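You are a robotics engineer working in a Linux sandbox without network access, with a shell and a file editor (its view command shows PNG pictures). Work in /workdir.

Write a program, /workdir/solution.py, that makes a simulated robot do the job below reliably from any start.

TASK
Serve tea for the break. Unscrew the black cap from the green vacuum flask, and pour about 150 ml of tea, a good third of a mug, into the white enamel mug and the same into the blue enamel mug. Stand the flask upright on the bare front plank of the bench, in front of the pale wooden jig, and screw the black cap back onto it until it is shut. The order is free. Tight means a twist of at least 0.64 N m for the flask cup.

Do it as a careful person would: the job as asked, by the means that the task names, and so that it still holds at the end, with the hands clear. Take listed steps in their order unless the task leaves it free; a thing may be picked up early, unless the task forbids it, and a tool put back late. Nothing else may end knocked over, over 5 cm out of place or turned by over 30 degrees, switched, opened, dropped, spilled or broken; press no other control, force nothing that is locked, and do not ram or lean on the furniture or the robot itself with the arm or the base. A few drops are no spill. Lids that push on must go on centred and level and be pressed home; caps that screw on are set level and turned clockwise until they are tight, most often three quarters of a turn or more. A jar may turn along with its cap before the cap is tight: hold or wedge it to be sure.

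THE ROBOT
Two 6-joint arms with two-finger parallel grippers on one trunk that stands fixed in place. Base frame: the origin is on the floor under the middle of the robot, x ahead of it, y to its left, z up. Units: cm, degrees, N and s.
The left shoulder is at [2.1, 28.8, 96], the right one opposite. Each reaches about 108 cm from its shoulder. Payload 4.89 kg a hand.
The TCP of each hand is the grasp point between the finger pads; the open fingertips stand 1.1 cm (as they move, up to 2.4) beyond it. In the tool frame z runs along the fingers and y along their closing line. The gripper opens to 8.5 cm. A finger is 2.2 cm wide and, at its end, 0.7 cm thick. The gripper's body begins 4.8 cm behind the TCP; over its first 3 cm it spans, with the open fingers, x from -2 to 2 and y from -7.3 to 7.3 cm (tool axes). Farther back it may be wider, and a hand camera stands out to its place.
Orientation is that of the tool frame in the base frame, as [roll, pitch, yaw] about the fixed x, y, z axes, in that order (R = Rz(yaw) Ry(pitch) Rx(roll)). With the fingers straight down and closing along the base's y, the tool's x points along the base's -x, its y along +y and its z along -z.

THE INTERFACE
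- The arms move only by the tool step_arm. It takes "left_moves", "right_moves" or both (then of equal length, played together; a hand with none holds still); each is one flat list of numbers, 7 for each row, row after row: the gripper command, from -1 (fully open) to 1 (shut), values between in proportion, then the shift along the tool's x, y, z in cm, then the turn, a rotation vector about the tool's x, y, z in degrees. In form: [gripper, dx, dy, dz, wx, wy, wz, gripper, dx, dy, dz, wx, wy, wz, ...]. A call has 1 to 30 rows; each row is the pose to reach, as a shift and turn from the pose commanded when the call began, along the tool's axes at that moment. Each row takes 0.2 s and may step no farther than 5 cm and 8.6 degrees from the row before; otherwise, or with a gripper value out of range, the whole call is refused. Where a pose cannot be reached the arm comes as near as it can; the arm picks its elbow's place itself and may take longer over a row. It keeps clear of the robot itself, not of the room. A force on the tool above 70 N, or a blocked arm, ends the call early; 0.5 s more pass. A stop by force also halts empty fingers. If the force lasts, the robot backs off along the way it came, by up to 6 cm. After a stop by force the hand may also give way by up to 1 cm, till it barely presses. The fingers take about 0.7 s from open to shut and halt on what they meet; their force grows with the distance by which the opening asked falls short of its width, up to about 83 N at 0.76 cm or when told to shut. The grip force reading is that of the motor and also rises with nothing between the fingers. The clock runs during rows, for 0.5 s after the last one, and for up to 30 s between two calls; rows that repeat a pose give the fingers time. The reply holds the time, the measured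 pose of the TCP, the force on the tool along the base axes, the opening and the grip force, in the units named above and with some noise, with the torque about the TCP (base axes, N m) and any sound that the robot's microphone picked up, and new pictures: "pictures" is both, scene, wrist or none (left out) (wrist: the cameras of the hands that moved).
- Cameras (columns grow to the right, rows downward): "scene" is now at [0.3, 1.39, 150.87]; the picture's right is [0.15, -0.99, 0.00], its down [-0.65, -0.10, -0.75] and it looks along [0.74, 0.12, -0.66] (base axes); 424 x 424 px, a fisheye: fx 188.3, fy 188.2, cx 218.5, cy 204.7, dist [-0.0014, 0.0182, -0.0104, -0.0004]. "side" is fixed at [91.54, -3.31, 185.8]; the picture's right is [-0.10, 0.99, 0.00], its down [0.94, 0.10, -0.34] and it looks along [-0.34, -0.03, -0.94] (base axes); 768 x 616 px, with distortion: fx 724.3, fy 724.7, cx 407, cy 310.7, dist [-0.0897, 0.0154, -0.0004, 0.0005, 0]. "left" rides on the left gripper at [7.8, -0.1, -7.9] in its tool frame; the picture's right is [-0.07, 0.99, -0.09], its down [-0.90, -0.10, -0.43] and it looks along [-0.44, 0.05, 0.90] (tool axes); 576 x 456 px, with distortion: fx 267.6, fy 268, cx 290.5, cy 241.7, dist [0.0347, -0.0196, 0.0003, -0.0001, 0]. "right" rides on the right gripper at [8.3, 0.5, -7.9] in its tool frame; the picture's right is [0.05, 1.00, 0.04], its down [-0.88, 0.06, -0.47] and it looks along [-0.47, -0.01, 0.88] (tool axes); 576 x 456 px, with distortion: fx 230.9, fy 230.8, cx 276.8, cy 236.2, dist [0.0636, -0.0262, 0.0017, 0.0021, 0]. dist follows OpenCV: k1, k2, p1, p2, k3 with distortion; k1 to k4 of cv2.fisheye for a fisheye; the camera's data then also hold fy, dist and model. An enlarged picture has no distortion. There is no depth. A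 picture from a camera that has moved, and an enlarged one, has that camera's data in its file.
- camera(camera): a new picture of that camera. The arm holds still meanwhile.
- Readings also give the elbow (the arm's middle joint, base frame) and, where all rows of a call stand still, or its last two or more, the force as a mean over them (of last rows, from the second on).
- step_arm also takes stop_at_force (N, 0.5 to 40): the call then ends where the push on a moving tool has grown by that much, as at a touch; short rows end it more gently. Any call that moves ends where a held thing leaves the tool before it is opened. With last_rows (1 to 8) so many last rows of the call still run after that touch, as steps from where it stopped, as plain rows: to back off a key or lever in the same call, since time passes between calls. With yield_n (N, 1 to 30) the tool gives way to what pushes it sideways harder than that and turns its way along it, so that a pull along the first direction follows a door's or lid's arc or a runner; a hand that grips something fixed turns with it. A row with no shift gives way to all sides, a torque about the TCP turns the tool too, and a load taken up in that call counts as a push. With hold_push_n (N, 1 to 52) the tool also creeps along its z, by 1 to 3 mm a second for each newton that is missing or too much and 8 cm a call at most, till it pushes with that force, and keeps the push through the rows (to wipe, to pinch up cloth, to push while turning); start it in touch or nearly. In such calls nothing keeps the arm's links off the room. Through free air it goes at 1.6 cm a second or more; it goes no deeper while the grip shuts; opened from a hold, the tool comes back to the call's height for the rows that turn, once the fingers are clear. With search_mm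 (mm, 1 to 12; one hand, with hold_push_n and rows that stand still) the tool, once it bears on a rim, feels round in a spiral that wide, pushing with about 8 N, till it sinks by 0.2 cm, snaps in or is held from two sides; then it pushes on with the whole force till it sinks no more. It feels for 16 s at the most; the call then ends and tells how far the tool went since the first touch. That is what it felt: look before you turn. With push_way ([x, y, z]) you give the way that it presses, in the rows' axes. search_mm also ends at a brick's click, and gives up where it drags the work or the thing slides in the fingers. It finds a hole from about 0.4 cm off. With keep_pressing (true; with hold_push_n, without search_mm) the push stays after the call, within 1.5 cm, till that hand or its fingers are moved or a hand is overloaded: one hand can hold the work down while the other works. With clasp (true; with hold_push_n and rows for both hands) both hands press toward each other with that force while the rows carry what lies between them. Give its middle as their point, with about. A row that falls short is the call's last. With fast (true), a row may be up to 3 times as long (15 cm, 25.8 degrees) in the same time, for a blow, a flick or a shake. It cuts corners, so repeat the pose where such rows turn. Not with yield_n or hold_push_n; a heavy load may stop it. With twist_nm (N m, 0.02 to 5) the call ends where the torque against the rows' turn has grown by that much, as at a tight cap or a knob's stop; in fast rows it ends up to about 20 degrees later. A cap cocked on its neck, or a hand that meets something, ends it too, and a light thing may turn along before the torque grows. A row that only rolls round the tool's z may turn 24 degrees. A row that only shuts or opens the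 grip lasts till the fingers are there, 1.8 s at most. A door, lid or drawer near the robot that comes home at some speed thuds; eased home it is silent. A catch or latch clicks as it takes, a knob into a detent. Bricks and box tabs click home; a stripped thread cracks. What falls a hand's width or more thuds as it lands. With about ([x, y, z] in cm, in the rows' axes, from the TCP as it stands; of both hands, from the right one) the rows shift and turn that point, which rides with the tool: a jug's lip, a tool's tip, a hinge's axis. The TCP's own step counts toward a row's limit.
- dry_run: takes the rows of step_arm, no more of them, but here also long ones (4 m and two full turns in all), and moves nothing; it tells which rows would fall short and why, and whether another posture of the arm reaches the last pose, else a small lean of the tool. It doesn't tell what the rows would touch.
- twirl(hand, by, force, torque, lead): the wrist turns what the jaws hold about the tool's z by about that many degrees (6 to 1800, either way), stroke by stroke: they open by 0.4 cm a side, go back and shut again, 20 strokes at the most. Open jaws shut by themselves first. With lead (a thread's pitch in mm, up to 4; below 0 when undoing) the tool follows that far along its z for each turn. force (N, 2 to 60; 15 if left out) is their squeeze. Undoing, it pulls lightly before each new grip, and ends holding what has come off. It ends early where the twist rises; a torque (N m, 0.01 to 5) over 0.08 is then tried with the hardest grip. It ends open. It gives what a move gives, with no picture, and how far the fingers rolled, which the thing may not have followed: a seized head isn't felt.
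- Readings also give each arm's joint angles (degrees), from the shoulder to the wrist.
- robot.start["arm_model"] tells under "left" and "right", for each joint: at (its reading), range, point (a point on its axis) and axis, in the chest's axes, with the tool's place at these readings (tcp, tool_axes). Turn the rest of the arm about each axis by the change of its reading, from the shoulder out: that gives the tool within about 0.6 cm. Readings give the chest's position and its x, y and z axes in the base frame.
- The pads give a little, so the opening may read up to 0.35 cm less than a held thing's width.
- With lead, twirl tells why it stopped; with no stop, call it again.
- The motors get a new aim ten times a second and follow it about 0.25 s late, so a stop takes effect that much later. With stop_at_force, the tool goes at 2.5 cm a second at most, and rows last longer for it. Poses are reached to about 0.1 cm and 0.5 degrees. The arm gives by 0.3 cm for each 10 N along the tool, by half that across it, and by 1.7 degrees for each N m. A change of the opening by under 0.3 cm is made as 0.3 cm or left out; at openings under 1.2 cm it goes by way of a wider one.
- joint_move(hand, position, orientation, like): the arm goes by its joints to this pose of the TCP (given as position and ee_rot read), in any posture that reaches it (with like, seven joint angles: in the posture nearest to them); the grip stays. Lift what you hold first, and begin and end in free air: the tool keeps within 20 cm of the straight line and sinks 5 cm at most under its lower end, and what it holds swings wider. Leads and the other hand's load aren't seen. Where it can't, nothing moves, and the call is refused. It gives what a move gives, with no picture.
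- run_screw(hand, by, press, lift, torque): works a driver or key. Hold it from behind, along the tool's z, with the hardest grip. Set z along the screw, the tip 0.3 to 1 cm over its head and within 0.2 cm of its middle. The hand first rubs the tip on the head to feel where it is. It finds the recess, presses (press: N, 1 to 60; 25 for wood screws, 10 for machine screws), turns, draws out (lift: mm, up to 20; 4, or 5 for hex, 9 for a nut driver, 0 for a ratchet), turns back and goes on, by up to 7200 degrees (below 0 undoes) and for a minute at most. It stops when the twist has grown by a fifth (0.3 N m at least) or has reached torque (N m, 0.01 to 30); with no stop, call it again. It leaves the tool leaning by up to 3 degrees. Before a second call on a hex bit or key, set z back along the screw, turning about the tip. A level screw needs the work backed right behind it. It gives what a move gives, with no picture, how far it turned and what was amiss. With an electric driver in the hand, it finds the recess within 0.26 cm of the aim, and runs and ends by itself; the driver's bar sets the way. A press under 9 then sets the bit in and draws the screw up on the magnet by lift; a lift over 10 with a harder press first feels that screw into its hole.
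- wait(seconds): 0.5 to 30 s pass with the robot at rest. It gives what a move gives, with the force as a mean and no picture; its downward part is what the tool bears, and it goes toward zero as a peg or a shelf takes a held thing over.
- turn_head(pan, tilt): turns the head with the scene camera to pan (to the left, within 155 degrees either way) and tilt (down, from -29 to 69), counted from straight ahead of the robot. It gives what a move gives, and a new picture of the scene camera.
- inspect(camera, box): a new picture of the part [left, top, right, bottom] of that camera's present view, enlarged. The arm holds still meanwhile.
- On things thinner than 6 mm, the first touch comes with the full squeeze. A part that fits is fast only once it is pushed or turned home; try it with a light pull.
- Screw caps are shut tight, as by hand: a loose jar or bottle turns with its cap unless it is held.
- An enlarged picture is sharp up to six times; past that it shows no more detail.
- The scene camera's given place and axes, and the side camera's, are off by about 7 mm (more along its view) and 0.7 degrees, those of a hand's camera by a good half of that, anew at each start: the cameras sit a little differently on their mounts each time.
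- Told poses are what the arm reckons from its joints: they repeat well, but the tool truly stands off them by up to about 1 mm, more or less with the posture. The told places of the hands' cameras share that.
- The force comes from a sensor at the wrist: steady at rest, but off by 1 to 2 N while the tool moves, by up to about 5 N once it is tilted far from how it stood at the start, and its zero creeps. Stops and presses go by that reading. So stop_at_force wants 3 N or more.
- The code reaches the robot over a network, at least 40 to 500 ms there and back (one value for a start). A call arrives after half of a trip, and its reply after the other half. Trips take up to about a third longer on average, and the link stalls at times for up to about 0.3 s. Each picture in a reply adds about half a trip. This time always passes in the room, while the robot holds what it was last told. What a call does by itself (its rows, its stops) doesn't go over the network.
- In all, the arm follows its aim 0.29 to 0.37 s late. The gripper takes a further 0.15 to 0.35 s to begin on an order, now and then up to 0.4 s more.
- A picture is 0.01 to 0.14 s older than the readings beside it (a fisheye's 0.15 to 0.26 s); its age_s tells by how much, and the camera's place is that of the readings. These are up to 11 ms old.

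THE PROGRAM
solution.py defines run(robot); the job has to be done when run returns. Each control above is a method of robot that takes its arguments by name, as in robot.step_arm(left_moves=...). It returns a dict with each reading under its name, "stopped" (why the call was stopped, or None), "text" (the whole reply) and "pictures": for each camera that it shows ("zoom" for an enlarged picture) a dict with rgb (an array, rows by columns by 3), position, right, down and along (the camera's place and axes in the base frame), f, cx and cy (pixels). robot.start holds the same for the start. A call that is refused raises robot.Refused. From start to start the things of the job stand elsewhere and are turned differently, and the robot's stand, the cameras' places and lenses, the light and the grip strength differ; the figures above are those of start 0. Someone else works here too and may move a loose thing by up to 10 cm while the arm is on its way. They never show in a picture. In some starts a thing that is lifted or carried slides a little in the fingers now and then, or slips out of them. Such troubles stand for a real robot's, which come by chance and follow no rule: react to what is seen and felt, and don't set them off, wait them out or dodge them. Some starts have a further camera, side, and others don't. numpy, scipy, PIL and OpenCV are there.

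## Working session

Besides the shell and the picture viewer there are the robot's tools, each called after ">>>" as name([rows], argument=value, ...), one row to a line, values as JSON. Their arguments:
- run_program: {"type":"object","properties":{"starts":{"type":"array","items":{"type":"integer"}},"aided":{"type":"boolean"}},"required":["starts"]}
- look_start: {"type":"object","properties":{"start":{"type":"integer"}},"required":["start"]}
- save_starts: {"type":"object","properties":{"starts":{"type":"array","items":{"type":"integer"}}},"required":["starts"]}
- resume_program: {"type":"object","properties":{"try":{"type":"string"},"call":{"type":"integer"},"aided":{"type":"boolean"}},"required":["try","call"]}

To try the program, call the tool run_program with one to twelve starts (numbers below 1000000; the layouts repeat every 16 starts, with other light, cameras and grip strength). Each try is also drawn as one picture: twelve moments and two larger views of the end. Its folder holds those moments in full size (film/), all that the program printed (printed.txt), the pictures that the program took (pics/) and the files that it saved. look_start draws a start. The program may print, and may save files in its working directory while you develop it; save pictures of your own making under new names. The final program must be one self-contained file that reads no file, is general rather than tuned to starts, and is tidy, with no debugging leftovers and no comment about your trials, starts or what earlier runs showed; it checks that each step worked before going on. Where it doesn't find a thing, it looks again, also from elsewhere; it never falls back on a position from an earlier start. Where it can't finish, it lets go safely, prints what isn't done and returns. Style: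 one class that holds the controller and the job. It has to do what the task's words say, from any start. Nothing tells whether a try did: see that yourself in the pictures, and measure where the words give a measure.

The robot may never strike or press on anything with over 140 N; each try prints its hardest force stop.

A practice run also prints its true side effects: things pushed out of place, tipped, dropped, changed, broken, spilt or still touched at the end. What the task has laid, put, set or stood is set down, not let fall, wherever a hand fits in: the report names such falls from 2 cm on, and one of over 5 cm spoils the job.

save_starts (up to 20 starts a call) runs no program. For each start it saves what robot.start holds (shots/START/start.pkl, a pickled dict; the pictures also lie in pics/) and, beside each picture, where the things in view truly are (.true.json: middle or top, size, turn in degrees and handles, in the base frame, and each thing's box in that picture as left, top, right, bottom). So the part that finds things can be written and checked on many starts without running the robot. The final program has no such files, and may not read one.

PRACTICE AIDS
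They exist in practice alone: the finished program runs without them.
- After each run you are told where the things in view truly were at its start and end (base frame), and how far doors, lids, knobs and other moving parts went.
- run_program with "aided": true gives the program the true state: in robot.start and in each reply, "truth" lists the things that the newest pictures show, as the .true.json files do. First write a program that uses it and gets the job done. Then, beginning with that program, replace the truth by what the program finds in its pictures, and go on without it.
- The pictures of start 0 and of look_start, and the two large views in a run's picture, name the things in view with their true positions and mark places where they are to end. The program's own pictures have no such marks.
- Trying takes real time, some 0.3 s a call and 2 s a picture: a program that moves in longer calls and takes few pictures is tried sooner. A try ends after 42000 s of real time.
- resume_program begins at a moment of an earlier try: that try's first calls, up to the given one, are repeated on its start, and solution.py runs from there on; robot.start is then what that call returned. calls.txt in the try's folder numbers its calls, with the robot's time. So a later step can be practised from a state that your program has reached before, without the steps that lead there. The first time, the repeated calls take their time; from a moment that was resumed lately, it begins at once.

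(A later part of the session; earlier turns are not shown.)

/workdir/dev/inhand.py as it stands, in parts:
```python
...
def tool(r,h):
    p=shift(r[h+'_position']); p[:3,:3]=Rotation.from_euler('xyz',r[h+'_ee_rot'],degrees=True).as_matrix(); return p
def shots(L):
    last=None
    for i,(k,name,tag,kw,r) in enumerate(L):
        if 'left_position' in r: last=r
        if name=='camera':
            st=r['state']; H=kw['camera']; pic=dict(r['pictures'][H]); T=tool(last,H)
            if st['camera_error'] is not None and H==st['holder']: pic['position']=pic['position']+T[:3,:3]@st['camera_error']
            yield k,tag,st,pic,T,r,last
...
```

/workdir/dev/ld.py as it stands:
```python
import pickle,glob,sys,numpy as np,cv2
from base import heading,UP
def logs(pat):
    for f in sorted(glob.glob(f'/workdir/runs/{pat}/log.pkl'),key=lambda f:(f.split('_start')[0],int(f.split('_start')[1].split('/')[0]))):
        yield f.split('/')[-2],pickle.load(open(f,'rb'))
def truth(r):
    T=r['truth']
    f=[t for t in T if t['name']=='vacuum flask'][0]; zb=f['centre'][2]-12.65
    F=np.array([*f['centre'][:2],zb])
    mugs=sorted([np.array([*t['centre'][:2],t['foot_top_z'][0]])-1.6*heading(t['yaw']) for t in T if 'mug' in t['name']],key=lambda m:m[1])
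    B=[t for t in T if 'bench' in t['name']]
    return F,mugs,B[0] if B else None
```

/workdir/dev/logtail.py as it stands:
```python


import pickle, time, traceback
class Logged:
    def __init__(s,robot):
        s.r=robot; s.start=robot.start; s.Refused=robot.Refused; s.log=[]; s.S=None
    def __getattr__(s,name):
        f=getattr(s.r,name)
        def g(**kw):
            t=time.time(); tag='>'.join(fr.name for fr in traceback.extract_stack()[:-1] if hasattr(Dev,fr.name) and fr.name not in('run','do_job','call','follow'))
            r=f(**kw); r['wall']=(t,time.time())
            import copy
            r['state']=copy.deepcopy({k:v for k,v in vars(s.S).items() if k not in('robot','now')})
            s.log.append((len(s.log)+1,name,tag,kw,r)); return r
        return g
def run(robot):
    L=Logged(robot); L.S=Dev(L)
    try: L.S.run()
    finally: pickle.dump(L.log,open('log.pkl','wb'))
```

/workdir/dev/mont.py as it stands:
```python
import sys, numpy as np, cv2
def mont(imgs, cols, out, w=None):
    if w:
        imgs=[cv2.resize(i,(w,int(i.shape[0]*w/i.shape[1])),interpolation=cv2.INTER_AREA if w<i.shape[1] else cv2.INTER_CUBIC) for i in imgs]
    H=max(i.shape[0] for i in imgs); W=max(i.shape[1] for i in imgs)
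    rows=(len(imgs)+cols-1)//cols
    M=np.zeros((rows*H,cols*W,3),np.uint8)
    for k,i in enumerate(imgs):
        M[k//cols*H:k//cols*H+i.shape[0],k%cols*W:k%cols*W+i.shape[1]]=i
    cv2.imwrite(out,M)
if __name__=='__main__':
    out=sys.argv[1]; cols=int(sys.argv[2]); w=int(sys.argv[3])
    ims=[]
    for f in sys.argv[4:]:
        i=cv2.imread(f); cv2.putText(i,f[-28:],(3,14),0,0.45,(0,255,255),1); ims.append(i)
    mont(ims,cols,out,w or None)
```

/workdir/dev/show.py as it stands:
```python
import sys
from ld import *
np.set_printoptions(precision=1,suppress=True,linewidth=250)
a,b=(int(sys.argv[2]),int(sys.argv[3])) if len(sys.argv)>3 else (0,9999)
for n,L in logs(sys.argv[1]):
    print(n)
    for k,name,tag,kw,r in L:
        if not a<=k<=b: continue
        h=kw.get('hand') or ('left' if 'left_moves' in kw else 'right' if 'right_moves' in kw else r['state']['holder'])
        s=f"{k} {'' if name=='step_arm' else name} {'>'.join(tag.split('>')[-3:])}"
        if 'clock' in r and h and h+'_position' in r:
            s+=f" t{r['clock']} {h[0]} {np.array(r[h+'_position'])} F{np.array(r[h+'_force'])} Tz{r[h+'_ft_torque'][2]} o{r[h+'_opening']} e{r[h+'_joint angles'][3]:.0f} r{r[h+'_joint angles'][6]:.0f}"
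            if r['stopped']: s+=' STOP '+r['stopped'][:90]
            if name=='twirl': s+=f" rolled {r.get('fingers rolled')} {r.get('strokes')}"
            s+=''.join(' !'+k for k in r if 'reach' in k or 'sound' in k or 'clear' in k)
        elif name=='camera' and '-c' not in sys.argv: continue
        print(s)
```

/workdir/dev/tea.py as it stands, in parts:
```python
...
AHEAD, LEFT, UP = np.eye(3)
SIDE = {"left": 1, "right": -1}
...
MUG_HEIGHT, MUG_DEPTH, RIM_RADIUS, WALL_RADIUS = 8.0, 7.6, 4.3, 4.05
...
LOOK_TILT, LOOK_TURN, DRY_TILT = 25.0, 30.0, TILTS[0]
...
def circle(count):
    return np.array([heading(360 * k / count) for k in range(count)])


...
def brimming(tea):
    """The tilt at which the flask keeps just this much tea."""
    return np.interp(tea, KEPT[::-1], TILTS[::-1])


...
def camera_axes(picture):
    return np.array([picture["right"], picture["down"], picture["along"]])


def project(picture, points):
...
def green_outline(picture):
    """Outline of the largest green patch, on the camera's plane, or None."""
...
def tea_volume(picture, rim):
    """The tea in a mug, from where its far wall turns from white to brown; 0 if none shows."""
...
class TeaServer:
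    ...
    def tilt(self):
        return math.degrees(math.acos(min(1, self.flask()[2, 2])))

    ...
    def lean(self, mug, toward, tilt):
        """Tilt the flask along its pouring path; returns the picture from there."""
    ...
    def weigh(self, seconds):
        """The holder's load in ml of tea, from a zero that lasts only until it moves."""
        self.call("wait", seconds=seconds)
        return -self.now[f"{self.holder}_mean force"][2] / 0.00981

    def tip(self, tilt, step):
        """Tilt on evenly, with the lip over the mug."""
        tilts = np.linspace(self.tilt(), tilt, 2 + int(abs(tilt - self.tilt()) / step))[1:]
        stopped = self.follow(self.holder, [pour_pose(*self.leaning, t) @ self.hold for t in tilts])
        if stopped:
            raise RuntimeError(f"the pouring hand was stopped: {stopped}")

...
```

```bash
cd /workdir/dev && cat > res.py <<'E'
# python3 res.py RUN CALL body.py : solution that restores the state after CALL and runs job(S)
import sys,pickle,base64
from ld import logs
run,call,body=sys.argv[1],int(sys.argv[2]),sys.argv[3]
L=next(logs(run))[1]; st=L[call][4]['state'] if call<len(L) else L[-1][4]['state']
st['grip']=L[call-1][4]['state']['grip']
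later=[(n,kw) for k,n,t,kw,r in L[call:call+8]]
tail=f'''

import pickle,base64
STATE,LATER=pickle.loads(base64.b64decode({base64.b64encode(pickle.dumps((st,later)))!r}))
np.set_printoptions(precision=1,suppress=True,linewidth=200)
class Dev(TeaServer):
    def __init__(s,robot):
        robot.start.setdefault('arm_model',{{h:{{'point':[[0,0,0]]}} for h in SIDE}})
        for k,v in (('chest axes',np.eye(3)),('chest position',np.zeros(3))): robot.start.setdefault(k,v)
        TeaServer.__init__(s,robot); s.secure=STATE['hold'] is not None; vars(s).update(STATE)
    def run(s): job(s)
'''
open('../solution.py','w').write(open('tea.py').read()+tail+open(body).read()+open('logtail.py').read())
E
cat > x1.py <<'E'
def job(S):
    C=S.capper; w=S.now[C+'_opening']; print(w,S.now[C+'_finger_force'])
    g=1-2*(w-0.1)/8.5
    first=True
    for n,kw in LATER[:3]:
        if n!='step_arm' or C+'_moves' not in kw: break
        m=np.reshape(kw[C+'_moves'],(-1,7))
        if m[0,0]<0: break
        m[:,0]=g; kw=dict(kw); kw[C+'_moves']=m.ravel().tolist()
        st=S.call(n,**kw); print(S.now['clock'],S.now[C+'_position'],S.now[C+'_opening'],S.now[C+'_finger_force'],st)
        if st: break
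    S.call('wait',seconds=5)
E
python3 res.py 010_start32 39 x1.py
```

```text
(no output)
```

>>> resume_program(try="010_start32", call=39, aided=true)

```text
start 32: the program ran to its end; ended at 93 s after 4 calls; force stops 0; side effects: flask is still touched; picture: runs/017_start32/film.png
truly, at the start (base frame, cm): vacuum flask middle [83.7, -4.8, 89.3], turned 156.0 degrees; enamel mug middle [75.6, 9.1, 80.6], turned -100.0 degrees; enamel mug middle [73.0, -34.7, 80.6], turned -171.0 degrees; bare bench front top [81.2, -0.8, 76.6], turned -89.0 degrees; flask cup middle [83.7, -4.8, 99.8], turned 156.0 degrees
truly, at the end (base frame, cm): vacuum flask middle [80.1, -7.8, 89.7], turned 154.0 degrees; enamel mug middle [75.6, 9.1, 80.6], turned -100.0 degrees; enamel mug middle [73.0, -34.7, 80.6], turned -171.0 degrees; bare bench front top [81.2, -0.8, 76.6], turned -89.0 degrees; flask cup middle [79.0, -13.3, 80.4], turned 178.0 degrees; raffia tie middle [94.1, -4.0, 76.8]; raffia tie middle [97.1, -6.4, 77.2]; raffia tie middle [97.3, -7.7, 77.1]; raffia tie middle [97.5, -7.9, 76.8]; raffia tie middle [98.3, -5.5, 76.8]; raffia tie middle [98.9, -6.6, 77.2]; raffia tie middle [99.6, -7.1, 77.0]; raffia tie middle [99.1, -1.6, 76.8]; raffia tie middle [100.0, -3.7, 76.8]; raffia tie middle [101.0, -7.4, 76.8]; red-marked batten middle [108.3, -5.2, 83.7], turned -89.0 degrees
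7.2 32.0
77.8 [79.95, -8.0, 107.68] 7.2 1.9 None
83.8 [79.51, -58.02, 107.66] 7.15 0.1 None
87.1 [79.21, -57.98, 83.86] 7.15 0.0 None
```

```bash
cd /workdir/dev && sed -i 's/(w-0.1)/(w-0.35)/' x1.py && python3 res.py 010_start32 39 x1.py
```

```text
(no output)
```

>>> resume_program(try="010_start32", call=39)

```text
start 32: the program ran to its end; ended at 93 s after 4 calls; force stops 0; side effects: flask is still touched; flask/cap is still touched; picture: runs/018_start32/film.png
truly, at the start (base frame, cm): vacuum flask middle [83.7, -4.8, 89.3], turned 156.0 degrees; enamel mug middle [75.6, 9.1, 80.6], turned -100.0 degrees; enamel mug middle [73.0, -34.7, 80.6], turned -171.0 degrees; bare bench front top [81.2, -0.8, 76.6], turned -89.0 degrees; flask cup middle [83.7, -4.8, 99.8], turned 156.0 degrees
truly, at the end (base frame, cm): vacuum flask middle [80.0, -8.0, 89.3], turned 153.0 degrees; enamel mug middle [75.6, 9.1, 80.6], turned -100.0 degrees; enamel mug middle [73.0, -34.7, 80.6], turned -171.0 degrees; flask cup middle [79.3, -58.0, 83.8], turned 111.0 degrees; raffia tie middle [94.1, -4.0, 76.8]; raffia tie middle [97.1, -6.4, 77.2]; raffia tie middle [97.3, -7.7, 77.1]; raffia tie middle [97.5, -7.9, 76.8]; raffia tie middle [98.3, -5.5, 76.8]; raffia tie middle [98.9, -6.6, 77.2]; raffia tie middle [99.6, -7.1, 77.0]; raffia tie middle [99.1, -1.6, 76.8]; raffia tie middle [100.0, -3.7, 76.8]; raffia tie middle [101.0, -7.4, 76.8]; red-marked batten middle [108.3, -5.2, 83.7], turned -89.0 degrees; green-marked batten middle [112.4, -8.1, 83.7], turned -89.0 degrees
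7.2 32.0
77.8 [79.96, -7.99, 107.69] 7.2 19.7 None
83.8 [79.51, -58.0, 107.65] 7.2 18.2 None
87.1 [79.27, -58.03, 83.77] 7.2 18.6 None
```

```bash
cd /workdir/dev && sed 's/g=1-2.*/g=1/' x1.py > x2.py && python3 res.py 010_start32 39 x2.py
```

```text
(no output)
```

>>> resume_program(try="010_start32", call=39)

```text
start 32: the program ran to its end; ended at 93 s after 4 calls; force stops 0; side effects: flask is still touched; flask/cap is still touched; picture: runs/019_start32/film.png
truly, at the start (base frame, cm): vacuum flask middle [83.7, -4.8, 89.3], turned 156.0 degrees; enamel mug middle [75.6, 9.1, 80.6], turned -100.0 degrees; enamel mug middle [73.0, -34.7, 80.6], turned -171.0 degrees; bare bench front top [81.2, -0.8, 76.6], turned -89.0 degrees; flask cup middle [83.7, -4.8, 99.8], turned 156.0 degrees
truly, at the end (base frame, cm): vacuum flask middle [80.0, -8.0, 89.3], turned 153.0 degrees; enamel mug middle [75.6, 9.1, 80.6], turned -100.0 degrees; enamel mug middle [73.0, -34.7, 80.6], turned -171.0 degrees; flask cup middle [79.3, -58.1, 83.8], turned 111.0 degrees; raffia tie middle [94.1, -4.0, 76.8]; raffia tie middle [97.1, -6.4, 77.2]; raffia tie middle [97.3, -7.7, 77.1]; raffia tie middle [97.5, -7.9, 76.8]; raffia tie middle [98.3, -5.5, 76.8]; raffia tie middle [98.9, -6.6, 77.2]; raffia tie middle [99.6, -7.1, 77.0]; raffia tie middle [99.1, -1.6, 76.8]; raffia tie middle [100.0, -3.7, 76.8]; raffia tie middle [101.0, -7.4, 76.8]; red-marked batten middle [108.3, -5.2, 83.7], turned -89.0 degrees; green-marked batten middle [112.4, -8.1, 83.7], turned -89.0 degrees
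7.2 32.0
77.8 [79.94, -8.0, 107.71] 7.2 32.5 None
83.8 [79.53, -58.04, 107.62] 7.2 30.9 None
87.1 [79.25, -58.05, 83.83] 7.2 31.1 None
```

```bash
cd /workdir/dev && cat > d2.py <<'E'


class Dev(TeaServer):
    doses=0
    def face_mug(self,name):
        p=TeaServer.face_mug(self,name); self.weigh(1)
        print(f"v{tea_volume(p,self.mugs[name]+UP*MUG_HEIGHT):.0f}",end=' ')
        return p
    def dose(self,amount):
        halves=int(self.robot.start['left_position'][0]*100)%3==0
        TeaServer.dose(self,amount/2 if halves and amount>140 else amount)
        print(f"t{self.tilt():.1f} k{self.tea:.0f}",end=' ')
    def serve(self,name):
        TeaServer.serve(self,name)
        if name==self.capper:
            self.lean(self.mugs[name],self.leaning[1],brimming(self.tea)-4)
            if self.secure:
                self.tip(108,0.6); self.weigh(2); self.lean(*self.leaning,DRY_TILT); self.face_mug(name)
E
cp tea.py tea_v4.py; cat tea.py d2.py logtail.py > ../solution.py && python3 -c "import ast;ast.parse(open('../solution.py').read())"
```

```text
(no output)
```

>>> run_program(starts=[53,54,55,56,57,58,59,60,61,62,63,64], aided=true)

```text
start 53: the program ran to its end; ended at 540 s after 234 calls; force stops 0; side effects: none; picture: runs/020_start53/film.png
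truly, at the start (base frame, cm): vacuum flask middle [83.5, -16.1, 88.9], turned -143.0 degrees; enamel mug middle [76.0, 18.2, 80.2], turned 32.0 degrees; enamel mug middle [75.0, -28.7, 80.2], turned -150.0 degrees; bare bench front top [81.1, 6.1, 76.3], turned -84.0 degrees; flask cup middle [83.5, -16.1, 99.4], turned -143.0 degrees
truly, at the end (base frame, cm): vacuum flask middle [76.6, -13.0, 88.9], turned -114.0 degrees; enamel mug middle [76.0, 18.2, 80.2], turned 32.0 degrees; enamel mug middle [75.0, -28.7, 80.2], turned -150.0 degrees; bare bench front top [81.1, 6.1, 76.3], turned -84.0 degrees; flask cup middle [76.6, -13.0, 99.4], turned -63.0 degrees; raffia tie middle [95.1, -3.1, 76.7]; raffia tie middle [95.3, 0.0, 76.6]; raffia tie middle [96.6, 3.6, 76.5]; raffia tie middle [97.8, 0.3, 76.5]; raffia tie middle [99.0, 0.4, 76.9]; raffia tie middle [98.5, 2.7, 76.5]; raffia tie middle [100.2, 1.2, 76.8]; raffia tie middle [99.0, 6.7, 76.5]; raffia tie middle [100.1, 4.7, 76.5]; raffia tie middle [101.3, 1.1, 76.5]; red-marked batten middle [108.5, 3.8, 83.3], turned -84.0 degrees
v0 t89.2 k162 v222 The left mug holds about 222 ml.
v0 t98.2 k12 v116 t107.9 k-22 v124 t108.0 k-48 v124 t108.3 k-75 v124 t108.2 k-101 v124 t108.1 k-127 v124 t108.2 k-154 v124 t108.0 k-180 Trouble: the right mug does not fill.
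Not done: fill the right mug.

start 54: the program ran to its end; ended at 449 s after 222 calls; force stops 0; side effects: none; picture: runs/020_start54/film.png
truly, at the start (base frame, cm): vacuum flask middle [88.2, -8.9, 89.4], turned -74.0 degrees; enamel mug middle [87.9, 21.4, 80.8], turned 49.0 degrees; enamel mug middle [90.2, -30.3, 80.8], turned 82.0 degrees; bare bench front top [88.7, -2.9, 76.8], turned -91.0 degrees
truly, at the end (base frame, cm): vacuum flask middle [85.7, 5.5, 89.4], turned -93.0 degrees; enamel mug middle [87.9, 21.4, 80.8], turned 49.0 degrees; enamel mug middle [90.2, -30.3, 80.8], turned 82.0 degrees; bare bench front top [88.7, -2.9, 76.8], turned -91.0 degrees; flask cup middle [85.7, 5.5, 100.0], turned -85.0 degrees; raffia tie middle [101.9, -6.0, 77.0]; raffia tie middle [104.4, -9.1, 77.3]; raffia tie middle [104.7, -10.6, 77.0]; raffia tie middle [105.6, -8.3, 77.0]; raffia tie middle [106.6, -4.4, 77.0]; raffia tie middle [105.9, -9.4, 77.6]; raffia tie middle [106.8, -8.4, 77.4]; raffia tie middle [107.4, -6.5, 77.0]; raffia tie middle [107.0, -9.9, 77.3]; raffia tie middle [108.2, -10.2, 77.0]; red-marked batten middle [115.6, -8.4, 83.9], turned -91.0 degrees
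v0 v0 t86.4 k240 v129 v131 The right mug holds about 131 ml.
v0 t89.3 k165 v98 t91.2 k113 v144 The left mug holds about 144 ml.
v219 Tea is served.

start 55: the program crashed; ended at 454 s after 279 calls; force stops 0; side effects: none; picture: runs/020_start55/film.png
truly, at the start (base frame, cm): vacuum flask middle [91.5, 12.8, 90.1], turned -71.0 degrees; enamel mug middle [81.6, 44.6, 81.4], turned -73.0 degrees; enamel mug middle [93.1, -19.2, 81.4], turned 56.0 degrees; bare bench front top [85.0, 5.5, 77.4], turned -85.0 degrees
truly, at the end (base frame, cm): vacuum flask middle [94.3, -6.1, 90.1], turned -90.0 degrees; enamel mug middle [81.6, 44.6, 81.4], turned -73.0 degrees; enamel mug middle [93.1, -19.2, 81.4], turned 56.0 degrees; bare bench front top [85.0, 5.5, 77.4], turned -85.0 degrees; raffia tie middle [100.4, 3.2, 77.6]; raffia tie middle [101.0, 1.0, 78.1]; raffia tie middle [101.2, -0.8, 78.0]; raffia tie middle [101.3, 1.1, 78.0]; raffia tie middle [101.8, -0.3, 77.6]; raffia tie middle [102.4, 2.1, 77.6]; raffia tie middle [102.9, 6.1, 77.6]; raffia tie middle [104.0, 0.7, 78.0]; raffia tie middle [104.0, 4.1, 77.6]; raffia tie middle [105.3, 0.5, 77.6]; red-marked batten middle [112.4, 3.1, 84.5], turned -84.0 degrees; green-marked batten middle [116.7, 0.5, 84.5], turned -84.0 degrees
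v0 t89.5 k159 v209 The left mug holds about 209 ml.
v0 Trouble: the flask could not be gripped.
Trouble: the flask could not be gripped.
Traceback (most recent call last):
ValueError: not enough values to unpack (expected 2, got 0)

During handling of the above exception, another exception occurred:

Traceback (most recent call last):
  File "solution.py", line 995, in run
    try: L.S.run()
         ~~~~~~~^^
  File "solution.py", line 954, in run
    self.attempt(self.leave_flask)
    ~~~~~~~~~~~~^^^^^^^^^^^^^^^^^^
  File "solution.py", line 941, in attempt
    step(*arguments)
    ~~~~^^^^^^^^^^^^
  File "solution.py", line 934, in leave_flask
    self.stand_flask(least_depth=7)
    ~~~~~~~~~~~~~~~~^^^^^^^^^^^^^^^
  File "solution.py", line 718, in stand_flask
    elif self.tilt() > 4 or self.depth(place(self.flask())) < least_depth:
         ~~~~~~~~~^^
  File "solution.py", line 546, in tilt
    return math.degrees(math.acos(min(1, self.flask()[2, 2])))
                                         ~~~~~~~~~~^^
  File "solution.py", line 543, in flask
    return self.tool(self.holder) @ inv(self.hold)
                                    ~~~^^^^^^^^^^^
numpy.linalg.LinAlgError: 0-dimensional array given. Array must be at least two-dimensional

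start 56: the program ran to its end; ended at 485 s after 205 calls; force stops 0; side effects: none; picture: runs/020_start56/film.png
truly, at the start (base frame, cm): vacuum flask middle [91.7, -16.2, 89.0], turned -91.0 degrees; enamel mug middle [92.4, 16.3, 80.4], turned 156.0 degrees; enamel mug middle [79.7, -48.2, 80.4], turned 171.0 degrees; bare bench front top [90.1, -8.5, 76.4], turned -93.0 degrees; flask cup middle [91.7, -16.2, 99.6], turned -49.0 degrees
truly, at the end (base frame, cm): vacuum flask middle [93.5, 1.1, 89.0], turned -83.0 degrees; enamel mug middle [92.4, 16.3, 80.4], turned 156.0 degrees; enamel mug middle [79.7, -48.2, 80.4], turned 171.0 degrees; bare bench front top [90.1, -8.5, 76.4], turned -93.0 degrees; flask cup middle [93.5, 1.1, 99.6], turned 0.0 degrees; raffia tie middle [104.7, -13.4, 76.6]; raffia tie middle [104.3, -16.6, 76.8]; raffia tie middle [105.9, -16.7, 76.6]; raffia tie middle [106.4, -15.9, 76.9]; raffia tie middle [106.9, -14.4, 76.6]; raffia tie middle [107.9, -10.5, 76.6]; raffia tie middle [107.3, -16.9, 77.0]; raffia tie middle [108.7, -12.6, 76.6]; raffia tie middle [109.3, -15.0, 77.0]; raffia tie middle [109.4, -16.4, 76.6]; red-marked batten middle [116.9, -14.7, 83.5], turned -93.0 degrees
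v0 t89.8 k157 v232 The right mug holds about 232 ml.
v0 t99.6 k7 v111 t108.2 k-32 v116 t108.1 k-66 v116 t108.0 k-100 v113 t108.2 k-137 v116 t108.3 k-171 v116 t107.8 k-205 v119 t108.0 k-236 Trouble: the left mug does not fill.
Not done: fill the left mug.

start 57: the program ran to its end; ended at 361 s after 155 calls; force stops 0; side effects: none; picture: runs/020_start57/film.png
truly, at the start (base frame, cm): vacuum flask middle [76.2, -13.2, 90.1], turned -101.0 degrees; enamel mug middle [78.8, 14.3, 81.5], turned -65.0 degrees; enamel mug middle [81.5, -49.4, 81.5], turned 5.0 degrees; bare bench front top [83.9, -11.3, 77.5], turned -96.0 degrees; flask cup middle [76.2, -13.2, 100.7], turned -101.0 degrees
truly, at the end (base frame, cm): vacuum flask middle [80.4, -2.2, 90.1], turned -106.0 degrees; enamel mug middle [78.8, 14.3, 81.5], turned -65.0 degrees; enamel mug middle [81.5, -49.4, 81.5], turned 5.0 degrees; bare bench front top [83.9, -11.3, 77.5], turned -96.0 degrees; flask cup middle [80.4, -2.2, 100.7], turned -51.0 degrees; raffia tie middle [95.2, -17.8, 77.9]; raffia tie middle [96.5, -18.8, 77.8]; raffia tie middle [98.3, -17.0, 77.7]; raffia tie middle [99.0, -20.4, 77.7]; raffia tie middle [100.2, -18.2, 77.7]; raffia tie middle [101.5, -14.4, 77.7]; raffia tie middle [100.8, -20.1, 78.1]; raffia tie middle [102.2, -16.6, 77.7]; raffia tie middle [102.4, -21.1, 78.0]; raffia tie middle [102.7, -20.4, 77.7]; red-marked batten middle [110.2, -19.2, 84.6], turned -96.0 degrees
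v0 t87.9 k205 v186 The right mug holds about 186 ml.
v0 t94.2 k55 v137 The left mug holds about 137 ml.
v162 Trouble: the controller broke the call off; the robot may have moved.
Not done: screw the cap on tight.

start 58: the simulator could not run this start; take another

start 59: the simulator could not run this start; take another

start 60: the program ran to its end; ended at 141 s after 66 calls; force stops 0; side effects: none; picture: runs/020_start60/film.png
truly, at the start (base frame, cm): vacuum flask middle [73.6, 17.6, 89.2], turned 170.0 degrees; enamel mug middle [81.3, 39.4, 80.5], turned 111.0 degrees; enamel mug middle [78.2, -16.0, 80.5], turned 11.0 degrees; bare bench front top [83.4, 1.6, 76.6], turned -91.0 degrees; flask cup middle [73.6, 17.6, 99.7], turned 170.0 degrees
truly, at the end (base frame, cm): vacuum flask middle [80.7, -0.1, 89.2], turned 160.0 degrees; enamel mug middle [81.3, 39.4, 80.5], turned 111.0 degrees; enamel mug middle [78.2, -16.0, 80.5], turned 11.0 degrees; bare bench front top [83.4, 1.6, 76.6], turned -91.0 degrees; raffia tie middle [97.7, -2.7, 76.8]; raffia tie middle [98.5, -5.6, 77.0]; raffia tie middle [99.4, -6.0, 76.8]; raffia tie middle [100.3, -3.7, 76.8]; raffia tie middle [101.2, 0.2, 76.8]; raffia tie middle [100.5, -5.8, 77.2]; raffia tie middle [102.1, -1.9, 76.8]; raffia tie middle [101.8, -5.3, 77.0]; raffia tie middle [102.0, -5.2, 77.2]; raffia tie middle [102.9, -5.6, 76.8]; flask cup middle [87.0, -51.5, 79.9], turned 141.0 degrees; red-marked batten middle [110.3, -3.7, 83.6], turned -91.0 degrees
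Trouble: the right hand was stopped: stopped in row 20 (right hand): the held thing left the tool; the commanded pose is now the measured one.
Not done: unscrew the cap, fill the left mug, fill the right mug, screw the cap on tight.

start 61: the program ran to its end; ended at 340 s after 172 calls; force stops 0; side effects: none; picture: runs/020_start61/film.png
truly, at the start (base frame, cm): vacuum flask middle [83.1, 16.0, 90.0], turned -115.0 degrees; enamel mug middle [82.1, 54.2, 81.3], turned -128.0 degrees; enamel mug middle [81.5, -18.8, 81.3], turned 83.0 degrees; bare bench front top [83.1, 13.1, 77.3], turned -83.0 degrees
truly, at the end (base frame, cm): vacuum flask middle [80.6, -5.7, 90.0], turned -132.0 degrees; enamel mug middle [82.1, 54.2, 81.3], turned -128.0 degrees; enamel mug middle [81.5, -18.8, 81.3], turned 83.0 degrees; bare bench front top [83.1, 13.1, 77.3], turned -83.0 degrees; flask cup middle [80.6, -5.7, 100.5], turned -108.0 degrees; raffia tie middle [97.2, 5.6, 77.7]; raffia tie middle [98.7, 10.8, 77.5]; raffia tie middle [100.3, 5.2, 77.9]; raffia tie middle [100.2, 6.6, 77.6]; raffia tie middle [100.5, 8.5, 77.9]; raffia tie middle [100.5, 10.0, 77.5]; raffia tie middle [101.0, 13.9, 77.5]; raffia tie middle [102.1, 12.0, 77.5]; raffia tie middle [103.3, 8.0, 77.7]; raffia tie middle [103.4, 8.4, 77.5]; red-marked batten middle [110.5, 11.2, 84.4], turned -83.0 degrees
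v0 t86.8 k234 v142 The left mug holds about 142 ml.
v0 t89.6 k159 v85 v88 t91.5 k97 v137 The right mug holds about 137 ml.
v206 Trouble: the controller broke the call off; the robot may have moved.
Not done: screw the cap on tight.

start 62: the program ran to its end; ended at 637 s after 284 calls; force stops 0; side effects: none; picture: runs/020_start62/film.png
truly, at the start (base frame, cm): vacuum flask middle [85.1, -1.7, 88.8], turned 0.0 degrees; enamel mug middle [87.0, 12.9, 80.1], turned 98.0 degrees; enamel mug middle [86.1, -40.9, 80.1], turned 6.0 degrees; bare bench front top [80.7, -1.7, 76.2], turned -88.0 degrees; flask cup middle [85.1, -1.7, 99.4], turned 90.0 degrees
truly, at the end (base frame, cm): vacuum flask middle [85.1, -3.2, 88.8], turned -21.0 degrees; enamel mug middle [87.0, 12.9, 80.1], turned 98.0 degrees; enamel mug middle [86.1, -40.9, 80.1], turned 6.0 degrees; bare bench front top [80.7, -1.7, 76.2], turned -88.0 degrees; flask cup middle [85.1, -3.2, 99.3], turned 115.0 degrees; raffia tie middle [95.8, -5.1, 76.4]; raffia tie middle [96.7, -7.0, 76.7]; raffia tie middle [97.1, -8.4, 76.4]; raffia tie middle [98.1, -7.8, 76.7]; raffia tie middle [97.9, -6.1, 76.4]; raffia tie middle [98.7, -7.1, 76.7]; raffia tie middle [98.6, -2.2, 76.4]; raffia tie middle [99.5, -4.3, 76.4]; raffia tie middle [100.3, -7.8, 76.6]; raffia tie middle [100.6, -7.9, 76.4]; red-marked batten middle [107.9, -5.7, 83.2], turned -88.0 degrees
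v0 t89.2 k168 v227 The right mug holds about 227 ml.
v0 t96.8 k18 v116 t108.2 k-16 v129 t108.0 k-37 v129 t108.3 k-59 v129 v129 t108.2 k-80 v129 t108.0 k-101 v129 t108.3 k-122 Trouble: the left mug does not fill.
Not done: fill the left mug.

start 63: the program ran to its end; ended at 532 s after 207 calls; force stops 0; side effects: none; picture: runs/020_start63/film.png
truly, at the start (base frame, cm): vacuum flask middle [87.1, -4.3, 89.0], turned 134.0 degrees; enamel mug middle [87.6, 19.4, 80.4], turned -16.0 degrees; enamel mug middle [86.5, -23.3, 80.4], turned 81.0 degrees; bare bench front top [84.1, -0.9, 76.4], turned -92.0 degrees; flask cup middle [87.1, -4.3, 99.6], turned 151.0 degrees
truly, at the end (base frame, cm): vacuum flask middle [86.4, -10.0, 89.0], turned 120.0 degrees; enamel mug middle [87.6, 19.4, 80.4], turned -16.0 degrees; enamel mug middle [86.5, -23.3, 80.4], turned 81.0 degrees; bare bench front top [84.1, -0.9, 76.4], turned -92.0 degrees; flask cup middle [86.4, -10.0, 99.6], turned -124.0 degrees; raffia tie middle [98.0, -5.0, 76.6]; raffia tie middle [99.7, -7.3, 77.0]; raffia tie middle [100.0, -8.8, 76.6]; raffia tie middle [100.9, -6.5, 76.6]; raffia tie middle [101.9, -2.6, 76.6]; raffia tie middle [101.9, -8.3, 76.9]; raffia tie middle [102.3, -8.0, 76.9]; raffia tie middle [102.8, -4.7, 76.6]; raffia tie middle [103.1, -7.1, 77.0]; raffia tie middle [103.5, -8.4, 76.6]; red-marked batten middle [111.0, -6.6, 83.5], turned -92.0 degrees
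v0 t89.2 k164 v222 The left mug holds about 222 ml.
v0 t97.5 k14 v119 t108.1 k-17 v126 t108.2 k-41 v126 t108.0 k-65 v129 t108.0 k-86 v126 t108.3 k-110 v129 t108.2 k-131 v131 The right mug holds about 131 ml.
v131 Tea is served.

start 64: the program ran to its end; ended at 669 s after 288 calls; force stops 0; side effects: none; picture: runs/020_start64/film.png
truly, at the start (base frame, cm): vacuum flask middle [83.7, -4.8, 89.3], turned 156.0 degrees; enamel mug middle [75.6, 9.1, 80.6], turned -100.0 degrees; enamel mug middle [73.0, -34.7, 80.6], turned -171.0 degrees; bare bench front top [81.2, -0.8, 76.6], turned -89.0 degrees; flask cup middle [83.7, -4.8, 99.8], turned 156.0 degrees
truly, at the end (base frame, cm): vacuum flask middle [79.1, -17.8, 89.3], turned -173.0 degrees; enamel mug middle [75.6, 9.1, 80.6], turned -100.0 degrees; enamel mug middle [73.0, -34.7, 80.6], turned -171.0 degrees; bare bench front top [81.2, -0.8, 76.6], turned -89.0 degrees; flask cup middle [79.1, -17.8, 99.8], turned -123.0 degrees; raffia tie middle [94.1, -4.0, 76.8]; raffia tie middle [97.1, -6.4, 77.2]; raffia tie middle [97.3, -7.7, 77.1]; raffia tie middle [97.5, -7.9, 76.8]; raffia tie middle [98.3, -5.5, 76.8]; raffia tie middle [98.9, -6.6, 77.2]; raffia tie middle [99.6, -7.1, 77.0]; raffia tie middle [99.1, -1.6, 76.8]; raffia tie middle [100.0, -3.7, 76.8]; raffia tie middle [101.0, -7.4, 76.8]; red-marked batten middle [108.3, -5.2, 83.7], turned -89.0 degrees
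v0 t89.2 k162 v227 The left mug holds about 227 ml.
v0 t98.3 k12 v113 t108.2 k-24 v121 v121 t108.2 k-53 v124 v121 v124 v124 t108.1 k-80 Trouble: the right mug does not fill.
Not done: fill the right mug.
```

```bash
cd /workdir/dev; python3 ev.py '020_*' 420; ls ../runs | grep 020; tail -n 8 ../runs/020_start57/calls.txt | cut -c1-200
```

```text
020_start53 left t540 w28560 e32 capslide 218 seat_cap>move [0.  0.1 0.3] 0; capslide 223 tighten>move [ 0.1 -0.1 -0.4] 0; tw369
020_start54 right t448 w24352 e27 slide 52 carry>guide [-0.5  0.   0. ]; slide 114 lean>guide [-0.4  0.  -0.1]; slide 148 lean>guide [-0.4  0.1 -0.2]; slide 188 lean>guide [-0.3 -0.1 -0.2]; SEARCH 209 stopped in row 3 (left hand): it sank and bears again, or is held from two sides; the commanded pose is now the measured one; capslide 211 tighten>move [-0.2  0.4  0.1] 1; tw354
020_start55 left t454 w20922 e26 
020_start56 right t484 w27519 e27 capslide 192 lower>probe [-0.   0.1  0.3] 0; capslide 194 tighten>move [-0.  -0.2 -0.2] 0; tw361
020_start57 right t361 w16627 e28 capslide 65 rest_cap>move [ 0.1 -0.2 -0.7] 0; capslide 137 seat_cap>move [0.1 0.1 0.3] 2; capslide 142 tighten>move [-0.1  0.2 -0.3] 1; slide 144 clear_capper>move [-0.1  0.  -0.3]
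020_start60 left t141 w206 e37 STOP 54 rest_cap>move  the held thing left the tool; the commanded ; capslide 65 release_flask>move [ -7.  -24.1  27.7] 180
020_start61 left t340 w22674 e25 capslide 161 tighten>move [ 0.1 -0.3 -0.1] 0
020_start62 right t636 w31974 e28 slide 177 lean>guide [-0.4  0.   0.1]; slide 200 lean>guide [-0.4  0.   0. ]; slide 205 lean>guide [-0.3 -0.  -0.4]; slide 228 lean>guide [-0.4  0.   0.1]; slide 233 lean>guide [-0.5  0.  -0.5]; capslide 273 tighten>move [ 0.2  0.  -0.5] 0; slide 274 recap>tighten [-0.1  0.1 -0.4]; tw367
020_start63 left t531 w27789 e29 SEARCH 194 stopped in row 3 (right hand): it sank and bears again, or is held from two sides; the commanded pose is now the measured one; tw351
020_start64 left t668 w32875 e34 slide 95 lean>guide [-0.6  0.1 -0.1]; SEARCH 273 stopped in row 3 (right hand): it sank and bears again, or is held from two sides; the commanded pose is now the measured one; capslide 275 tighten>move [ 0.4 -0.1 -0.2] 0; tw351
020_start53
020_start54
020_start55
020_start56
020_start57
020_start58
020_start59
020_start60
020_start61
020_start62
020_start63
020_start64
147 350.1 s step_arm
148 350.4 s camera
149 352.7 s step_arm
150 354.8 s step_arm
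151 355.1 s camera
152 357.4 s step_arm
153 360.6 s step_arm
154 360.9 s camera
```

```bash
cd /workdir/dev && cat > g1.py <<'E'
from inhand import *
for n,L in logs(sys.argv[1]):
    out=[]; W=[]; tilt=None
    for k,name,tag,kw,r in L:
        if 'gauge' not in tag: continue
        st=r['state']; H=st['holder']
        if name=='wait':
            W.append(-r[H+'_mean force'][2]/0.00981)
            if len(W)==3:
                t=math.degrees(math.acos((tool(r,H)@inv(st['hold']))[2,2]))
                f=[t for t in r.get('truth',[]) if t['name']=='vacuum flask']
                out.append(f"{t:.1f}({f[0]['tilt'] if f else ''}):{W[0]:.0f} {W[0]-W[1]:.0f},{W[1]-W[2]:.0f}"); W=[]
    print(n[4:],' | '.join(out[-5:]))
E
python3 g1.py '020_*'
```

```text
start53 74.2(74):1233 -1,-1 | 76.4(76):1197 -4,3 | 78.9(79):1263 2,0 | 81.5(81):1305 0,2 | 84.3(84):1178 18,10
start54 74.0(74):822 3,-2 | 76.5(76):908 1,0 | 79.1(79):880 -2,4 | 81.6(81):892 -1,2 | 84.0(84):869 14,10
start55 74.0(74):654 -1,1 | 76.4(76):640 -1,4 | 79.4(79):638 0,1 | 81.4(81):653 -2,0 | 84.0(84):638 10,9
start56 74.1(74):518 1,0 | 76.4(76):574 5,-2 | 79.2(79):576 -2,0 | 81.7(82):537 0,5 | 83.9(84):489 11,2
start57 73.8(74):751 2,-2 | 76.4(76):732 2,1 | 78.9(79):680 1,-3 | 82.0(82):649 5,4
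start60 
start61 73.9(74):1005 5,-4 | 76.6(77):977 1,2 | 79.2(79):1007 -4,-4 | 81.4(81):979 7,1 | 84.0(84):975 14,4
start62 74.1(74):1166 0,0 | 76.6(77):1158 2,-1 | 78.7(79):1128 0,-3 | 81.8(82):1121 0,-1 | 83.6(83):1127 12,4
start63 74.3(74):1001 1,-1 | 76.3(76):1018 -3,0 | 79.1(79):1028 -1,3 | 81.5(81):1023 1,-1 | 84.1(84):1010 16,9
start64 73.9(74):616 0,3 | 76.7(77):526 5,-3 | 79.2(79):612 -1,3 | 81.3(81):575 0,1 | 84.1(84):570 17,6
```

```bash
cd /workdir/dev && cat > w1.py <<'E'
from inhand import *
for n,L in logs(sys.argv[1]):
    out=[]; pc=0; pw=L[0][4]['wall'][0]; cur=None
    for k,name,tag,kw,r in L:
        if 'clock' not in r: continue
        t=[x for x in tag.split('>') if x in('prepare','take_flask','uncap','near_mug','face_mug','gauge','dose','serve','stand_flask','present','seat_cap','tighten','clear_capper','leave_flask')][-1]
        if cur is None or cur[0]!=t: cur=[t,0,0]; out.append(cur)
        cur[1]+=r['clock']-pc; cur[2]+=r['wall'][1]-pw; pc=r['clock']; pw=r['wall'][1]
    print(n,' '.join(f"{t[:6]}:{a:.0f}s×{b/max(a,.1):.0f}" for t,a,b in out)[:int(sys.argv[2])])
E
python3 w1.py '020_start5[4789]' 900; python3 w1.py '020_start61' 900;  python3 w1.py '020_start53' 3000 | tail -c 260; ls ../runs/020_start58 ../runs/020_start59; tail -n3 ../runs/020_start5[89]/*.txt | cut -c1-200; sed -n 140,146p ../runs/020_start57/calls.txt
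```

```text
020_start54 prepar:15s×1 take_f:23s×1 presen:10s×2 uncap:53s×1 near_m:8s×2 face_m:6s×2 serve:3s×2 stand_:15s×2 take_f:9s×2 near_m:4s×2 face_m:6s×2 serve:3s×2 gauge:36s×81 dose:6s×150 serve:2s×140 face_m:6s×88 serve:4s×61 stand_:15s×82 take_f:9s×59 near_m:2s×58 stand_:8s×58 take_f:9s×57 near_m:4s×58 face_m:8s×57 stand_:9s×71 take_f:9s×56 near_m:8s×54 face_m:6s×55 serve:4s×64 dose:11s×147 serve:2s×147 face_m:6s×119 serve:4s×99 dose:10s×143 serve:2s×125 face_m:6s×100 serve:20s×97 face_m:6s×84 presen:6s×90 seat_c:23s×88 tighte:34s×62 clear_:6s×53 stand_:12s×52
020_start57 prepar:20s×1 take_f:25s×1 presen:11s×2 uncap:85s×2 near_m:9s×2 face_m:6s×2 serve:4s×2 gauge:32s×58 dose:10s×156 serve:2s×141 face_m:9s×85 near_m:8s×56 face_m:6s×58 serve:4s×64 dose:16s×144 serve:3s×102 face_m:7s×62 serve:20s×78 face_m:7s×66 presen:7s×76 seat_c:14s×80 tighte:3s×78 clear_:37s×77 stand_:16s×69
020_start61 prepar:12s×1 take_f:19s×1 presen:9s×2 uncap:53s×2 near_m:9s×2 face_m:5s×2 serve:3s×2 gauge:33s×79 dose:6s×150 serve:2s×141 face_m:8s×84 near_m:8s×52 face_m:5s×51 serve:4s×64 dose:10s×149 serve:2s×156 face_m:6s×122 serve:4s×103 stand_:15s×112 take_f:8s×90 near_m:3s×93 face_m:5s×91 serve:4s×104 dose:10s×147 serve:2s×148 face_m:6s×120 serve:19s×113 face_m:5s×98 presen:6s×93 seat_c:12s×95 tighte:3s×95 clear_:34s×83 stand_:10s×70
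s×62 dose:9s×63 serve:3s×69 face_m:7s×58 serve:5s×49 dose:9s×48 serve:4s×49 face_m:6s×49 serve:5s×53 dose:9s×42 serve:3s×41 face_m:7s×38 serve:5s×39 dose:9s×37 serve:3s×37 presen:9s×38 seat_c:14s×37 tighte:34s×37 clear_:6s×28 stand_:13s×28
../runs/020_start58:
pics
printed.txt
solution.py

../runs/020_start59:
pics
printed.txt
solution.py
==> ../runs/020_start58/printed.txt <==
v0 t80.3 k375 v0 The right mug holds about 150 ml.
v0 t83.9 k300 v57 t87.7 k207 v183 The left mug holds about 183 ml.
v353 
==> ../runs/020_start59/printed.txt <==
v0 t86.3 k239 v134 The right mug holds about 134 ml.
v0 t89.5 k164 v88 t91.5 k101 v144 The left mug holds about 144 ml.
v216 
140 304.5 s step_arm
141 306.1 s step_arm
142 307.3 s step_arm
143 339.8 s step_arm
144 344.6 s step_arm
145 347.5 s step_arm
146 347.8 s camera
```

```bash
cd /workdir/dev && python3 show.py 020_start55 103 132 | cut -c1-100; python3 inhand.py 020_start55 | awk '$1>=103 && $1<=135' | cut -c1-130; python3 - <<'E'
from inhand import *
import pickle
S=pickle.load(open('/workdir/shots/0/start.pkl','rb')); print(S['arm_model']['right']['range'])
W=[]
for pat in ('010_*','016_*','020_*'):
  for n,L in logs(pat):
    H=L[-1][4]['state']['holder']; R=[(t,r) for k,nm,t,kw,r in L if nm=='step_arm']
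    i=[j for j,(t,r) in enumerate(R) if t.endswith('take_flask>set_grip')][0]
    W.append(round((R[i-1][1][H+'_force'][2]-R[i+2][1][H+'_force'][2])/.00981))
print(sorted(W))
E
```

```text
020_start55
104 wait serve>face_mug>weigh t202.6 l [94.  -5.  92.5] F[ 0.3 -0.7 -3.9] Tz0.02 o7.28 e26 r-27
105  serve>lean>guide t206.8 l [93.7 -7.5 89.2] F[ 2.3 -2.4 -4.5] Tz0.31 o7.28 e28 r-85
107  stand_flask>lean>guide t212.9 l [93.8 -6.  92.1] F[ 0.9 -0.4 -3.9] Tz-0.08 o7.28 e42 r-2
109  set_down>lower>probe t214.8 l [93.8 -6.  91. ] F[ 0.7 -0.6 -3.7] Tz-0.03 o7.28 e42 r-2
110  set_down>lower>probe t216.6 l [93.7 -6.  90.6] F[ 1.2 -1.  -1.9] Tz-0.04 o7.28 e43 r-2 STOP sto
112  stand_flask>release_flask>set_grip t218.5 l [93.7 -6.  90.7] F[ 1.  -1.   0.7] Tz-0.03 o8.52 e4
113  stand_flask>release_flask>move t221.4 l [82.5  2.2 91.8] F[ 1.9 -1.   0.3] Tz-0.11 o8.52 e80 r-
114  secure_flask>take_flask>move t222.8 l [77.1  1.1 93.4] F[ 1.4 -0.8  0.3] Tz-0.01 o8.52 e89 r-0
116  secure_flask>take_flask>move t224.7 l [87.3 -3.3 91.8] F[ 1.1 -0.9  0.4] Tz0.01 o8.52 e64 r-0
118  secure_flask>take_flask>move t227.3 l [94.3 -6.1 90.6] F[ 0.9 -1.   0.6] Tz0.04 o8.52 e41 r-0
120  secure_flask>take_flask>move t229.9 l [77.8  0.9 92.1] F[ 1.  -1.1  0.5] Tz0.06 o8.52 e88 r-0
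121  take_flask>look_around>move t231.4 l [ 77.8   0.9 102.1] F[ 1.6 -0.7  0.5] Tz-0.04 o8.52 e84 r-
122  take_flask>look_around>move t237.0 l [ 51.8  54.9 102.3] F[ 1.6 -1.8  0.7] Tz0.24 o8.52 e138 r-
123 turn_head take_flask>look_around>survey t238.1 l [ 51.8  54.9 102.3] F[ 1.6 -2.   0.3] Tz0.28 o8
124 inspect look_around>survey>zoom
125 inspect look_around>survey>zoom
126 inspect look_around>survey>zoom
127 inspect look_around>survey>zoom
128 inspect look_around>survey>zoom
129 inspect look_around>survey>zoom
130  secure_flask>take_flask>move t245.1 l [76.7  1.1 93.3] F[ 0.9 -1.   0.5] Tz0.05 o8.52 e90 r-0
132  secure_flask>take_flask>move t247.1 l [87.3 -3.2 91.8] F[ 0.5 -0.9  0.3] Tz0.06 o8.52 e64 r-1
103 guide>check_hold true [ 0.23  0.05 -0.13] tilt -1 seen [-0.15 -0.18 -0.09] 0.1 top [-0.13 -0.18]
106 guide>check_hold true [ 0.2  -0.02 -0.12] tilt 1
108 guide>check_hold true [ 0.12  0.07 -0.05] tilt 2 seen [ 0.33 -0.14 -0.16] -2.7 top [-0.25 -0.14]
111 set_down>check_hold true [ 0.18  0.08 -0.1 ] tilt 2 seen [-0.11 -0.15 -0.15] -0.0 top [-0.11 -0.15]
115 take_flask>sight_flask err [-0.01  0.    0.08]
117 take_flask>sight_flask err [-0.09 -0.03  0.06]
119 take_flask>sight_flask
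131 take_flask>sight_flask err [0.02 0.01 0.09]
133 take_flask>sight_flask err [-0.06 -0.05  0.1 ]
135 take_flask>sight_flask
[[-170.0, 170.0], [-95.0, 112.0], [0.0, 0.0], [2.0, 164.0], [-66.0, 273.0], [-170.0, 170.0], [-175.0, 175.0]]
[673, 673, 683, 683, 683, 703, 703, 703, 714, 714, 724, 724, 734, 734, 734, 734, 744, 754, 754, 754, 754, 765, 765, 765, 795, 795, 805, 815, 826, 826, 836, 836, 846, 928]
```

```bash
cd /workdir/dev && cat > v5.py <<'E'
from inhand import *
from mont import mont
ims=[]
for a in sys.argv[1:]:
  run,calls=a.split(':')
  for n,L in logs(run):
    for k,tag,st,pic,T,r,last in shots(L):
        if str(k) not in calls.split(','): continue
        im=pic['rgb'][...,::-1].copy(); o=green_outline(pic)
        if o is not None:
            for p in project(pic,pic['position']+np.c_[o,np.ones(len(o))]@camera_axes(pic)): cv2.circle(im,(int(p[0]),int(p[1])),1,(0,0,255),-1)
        ims.append(im)
mont(ims,min(3,len(ims)),'m1.png',440)
E
python3 v5.py 020_start55:106,119,117
```

```text
(no output)
```

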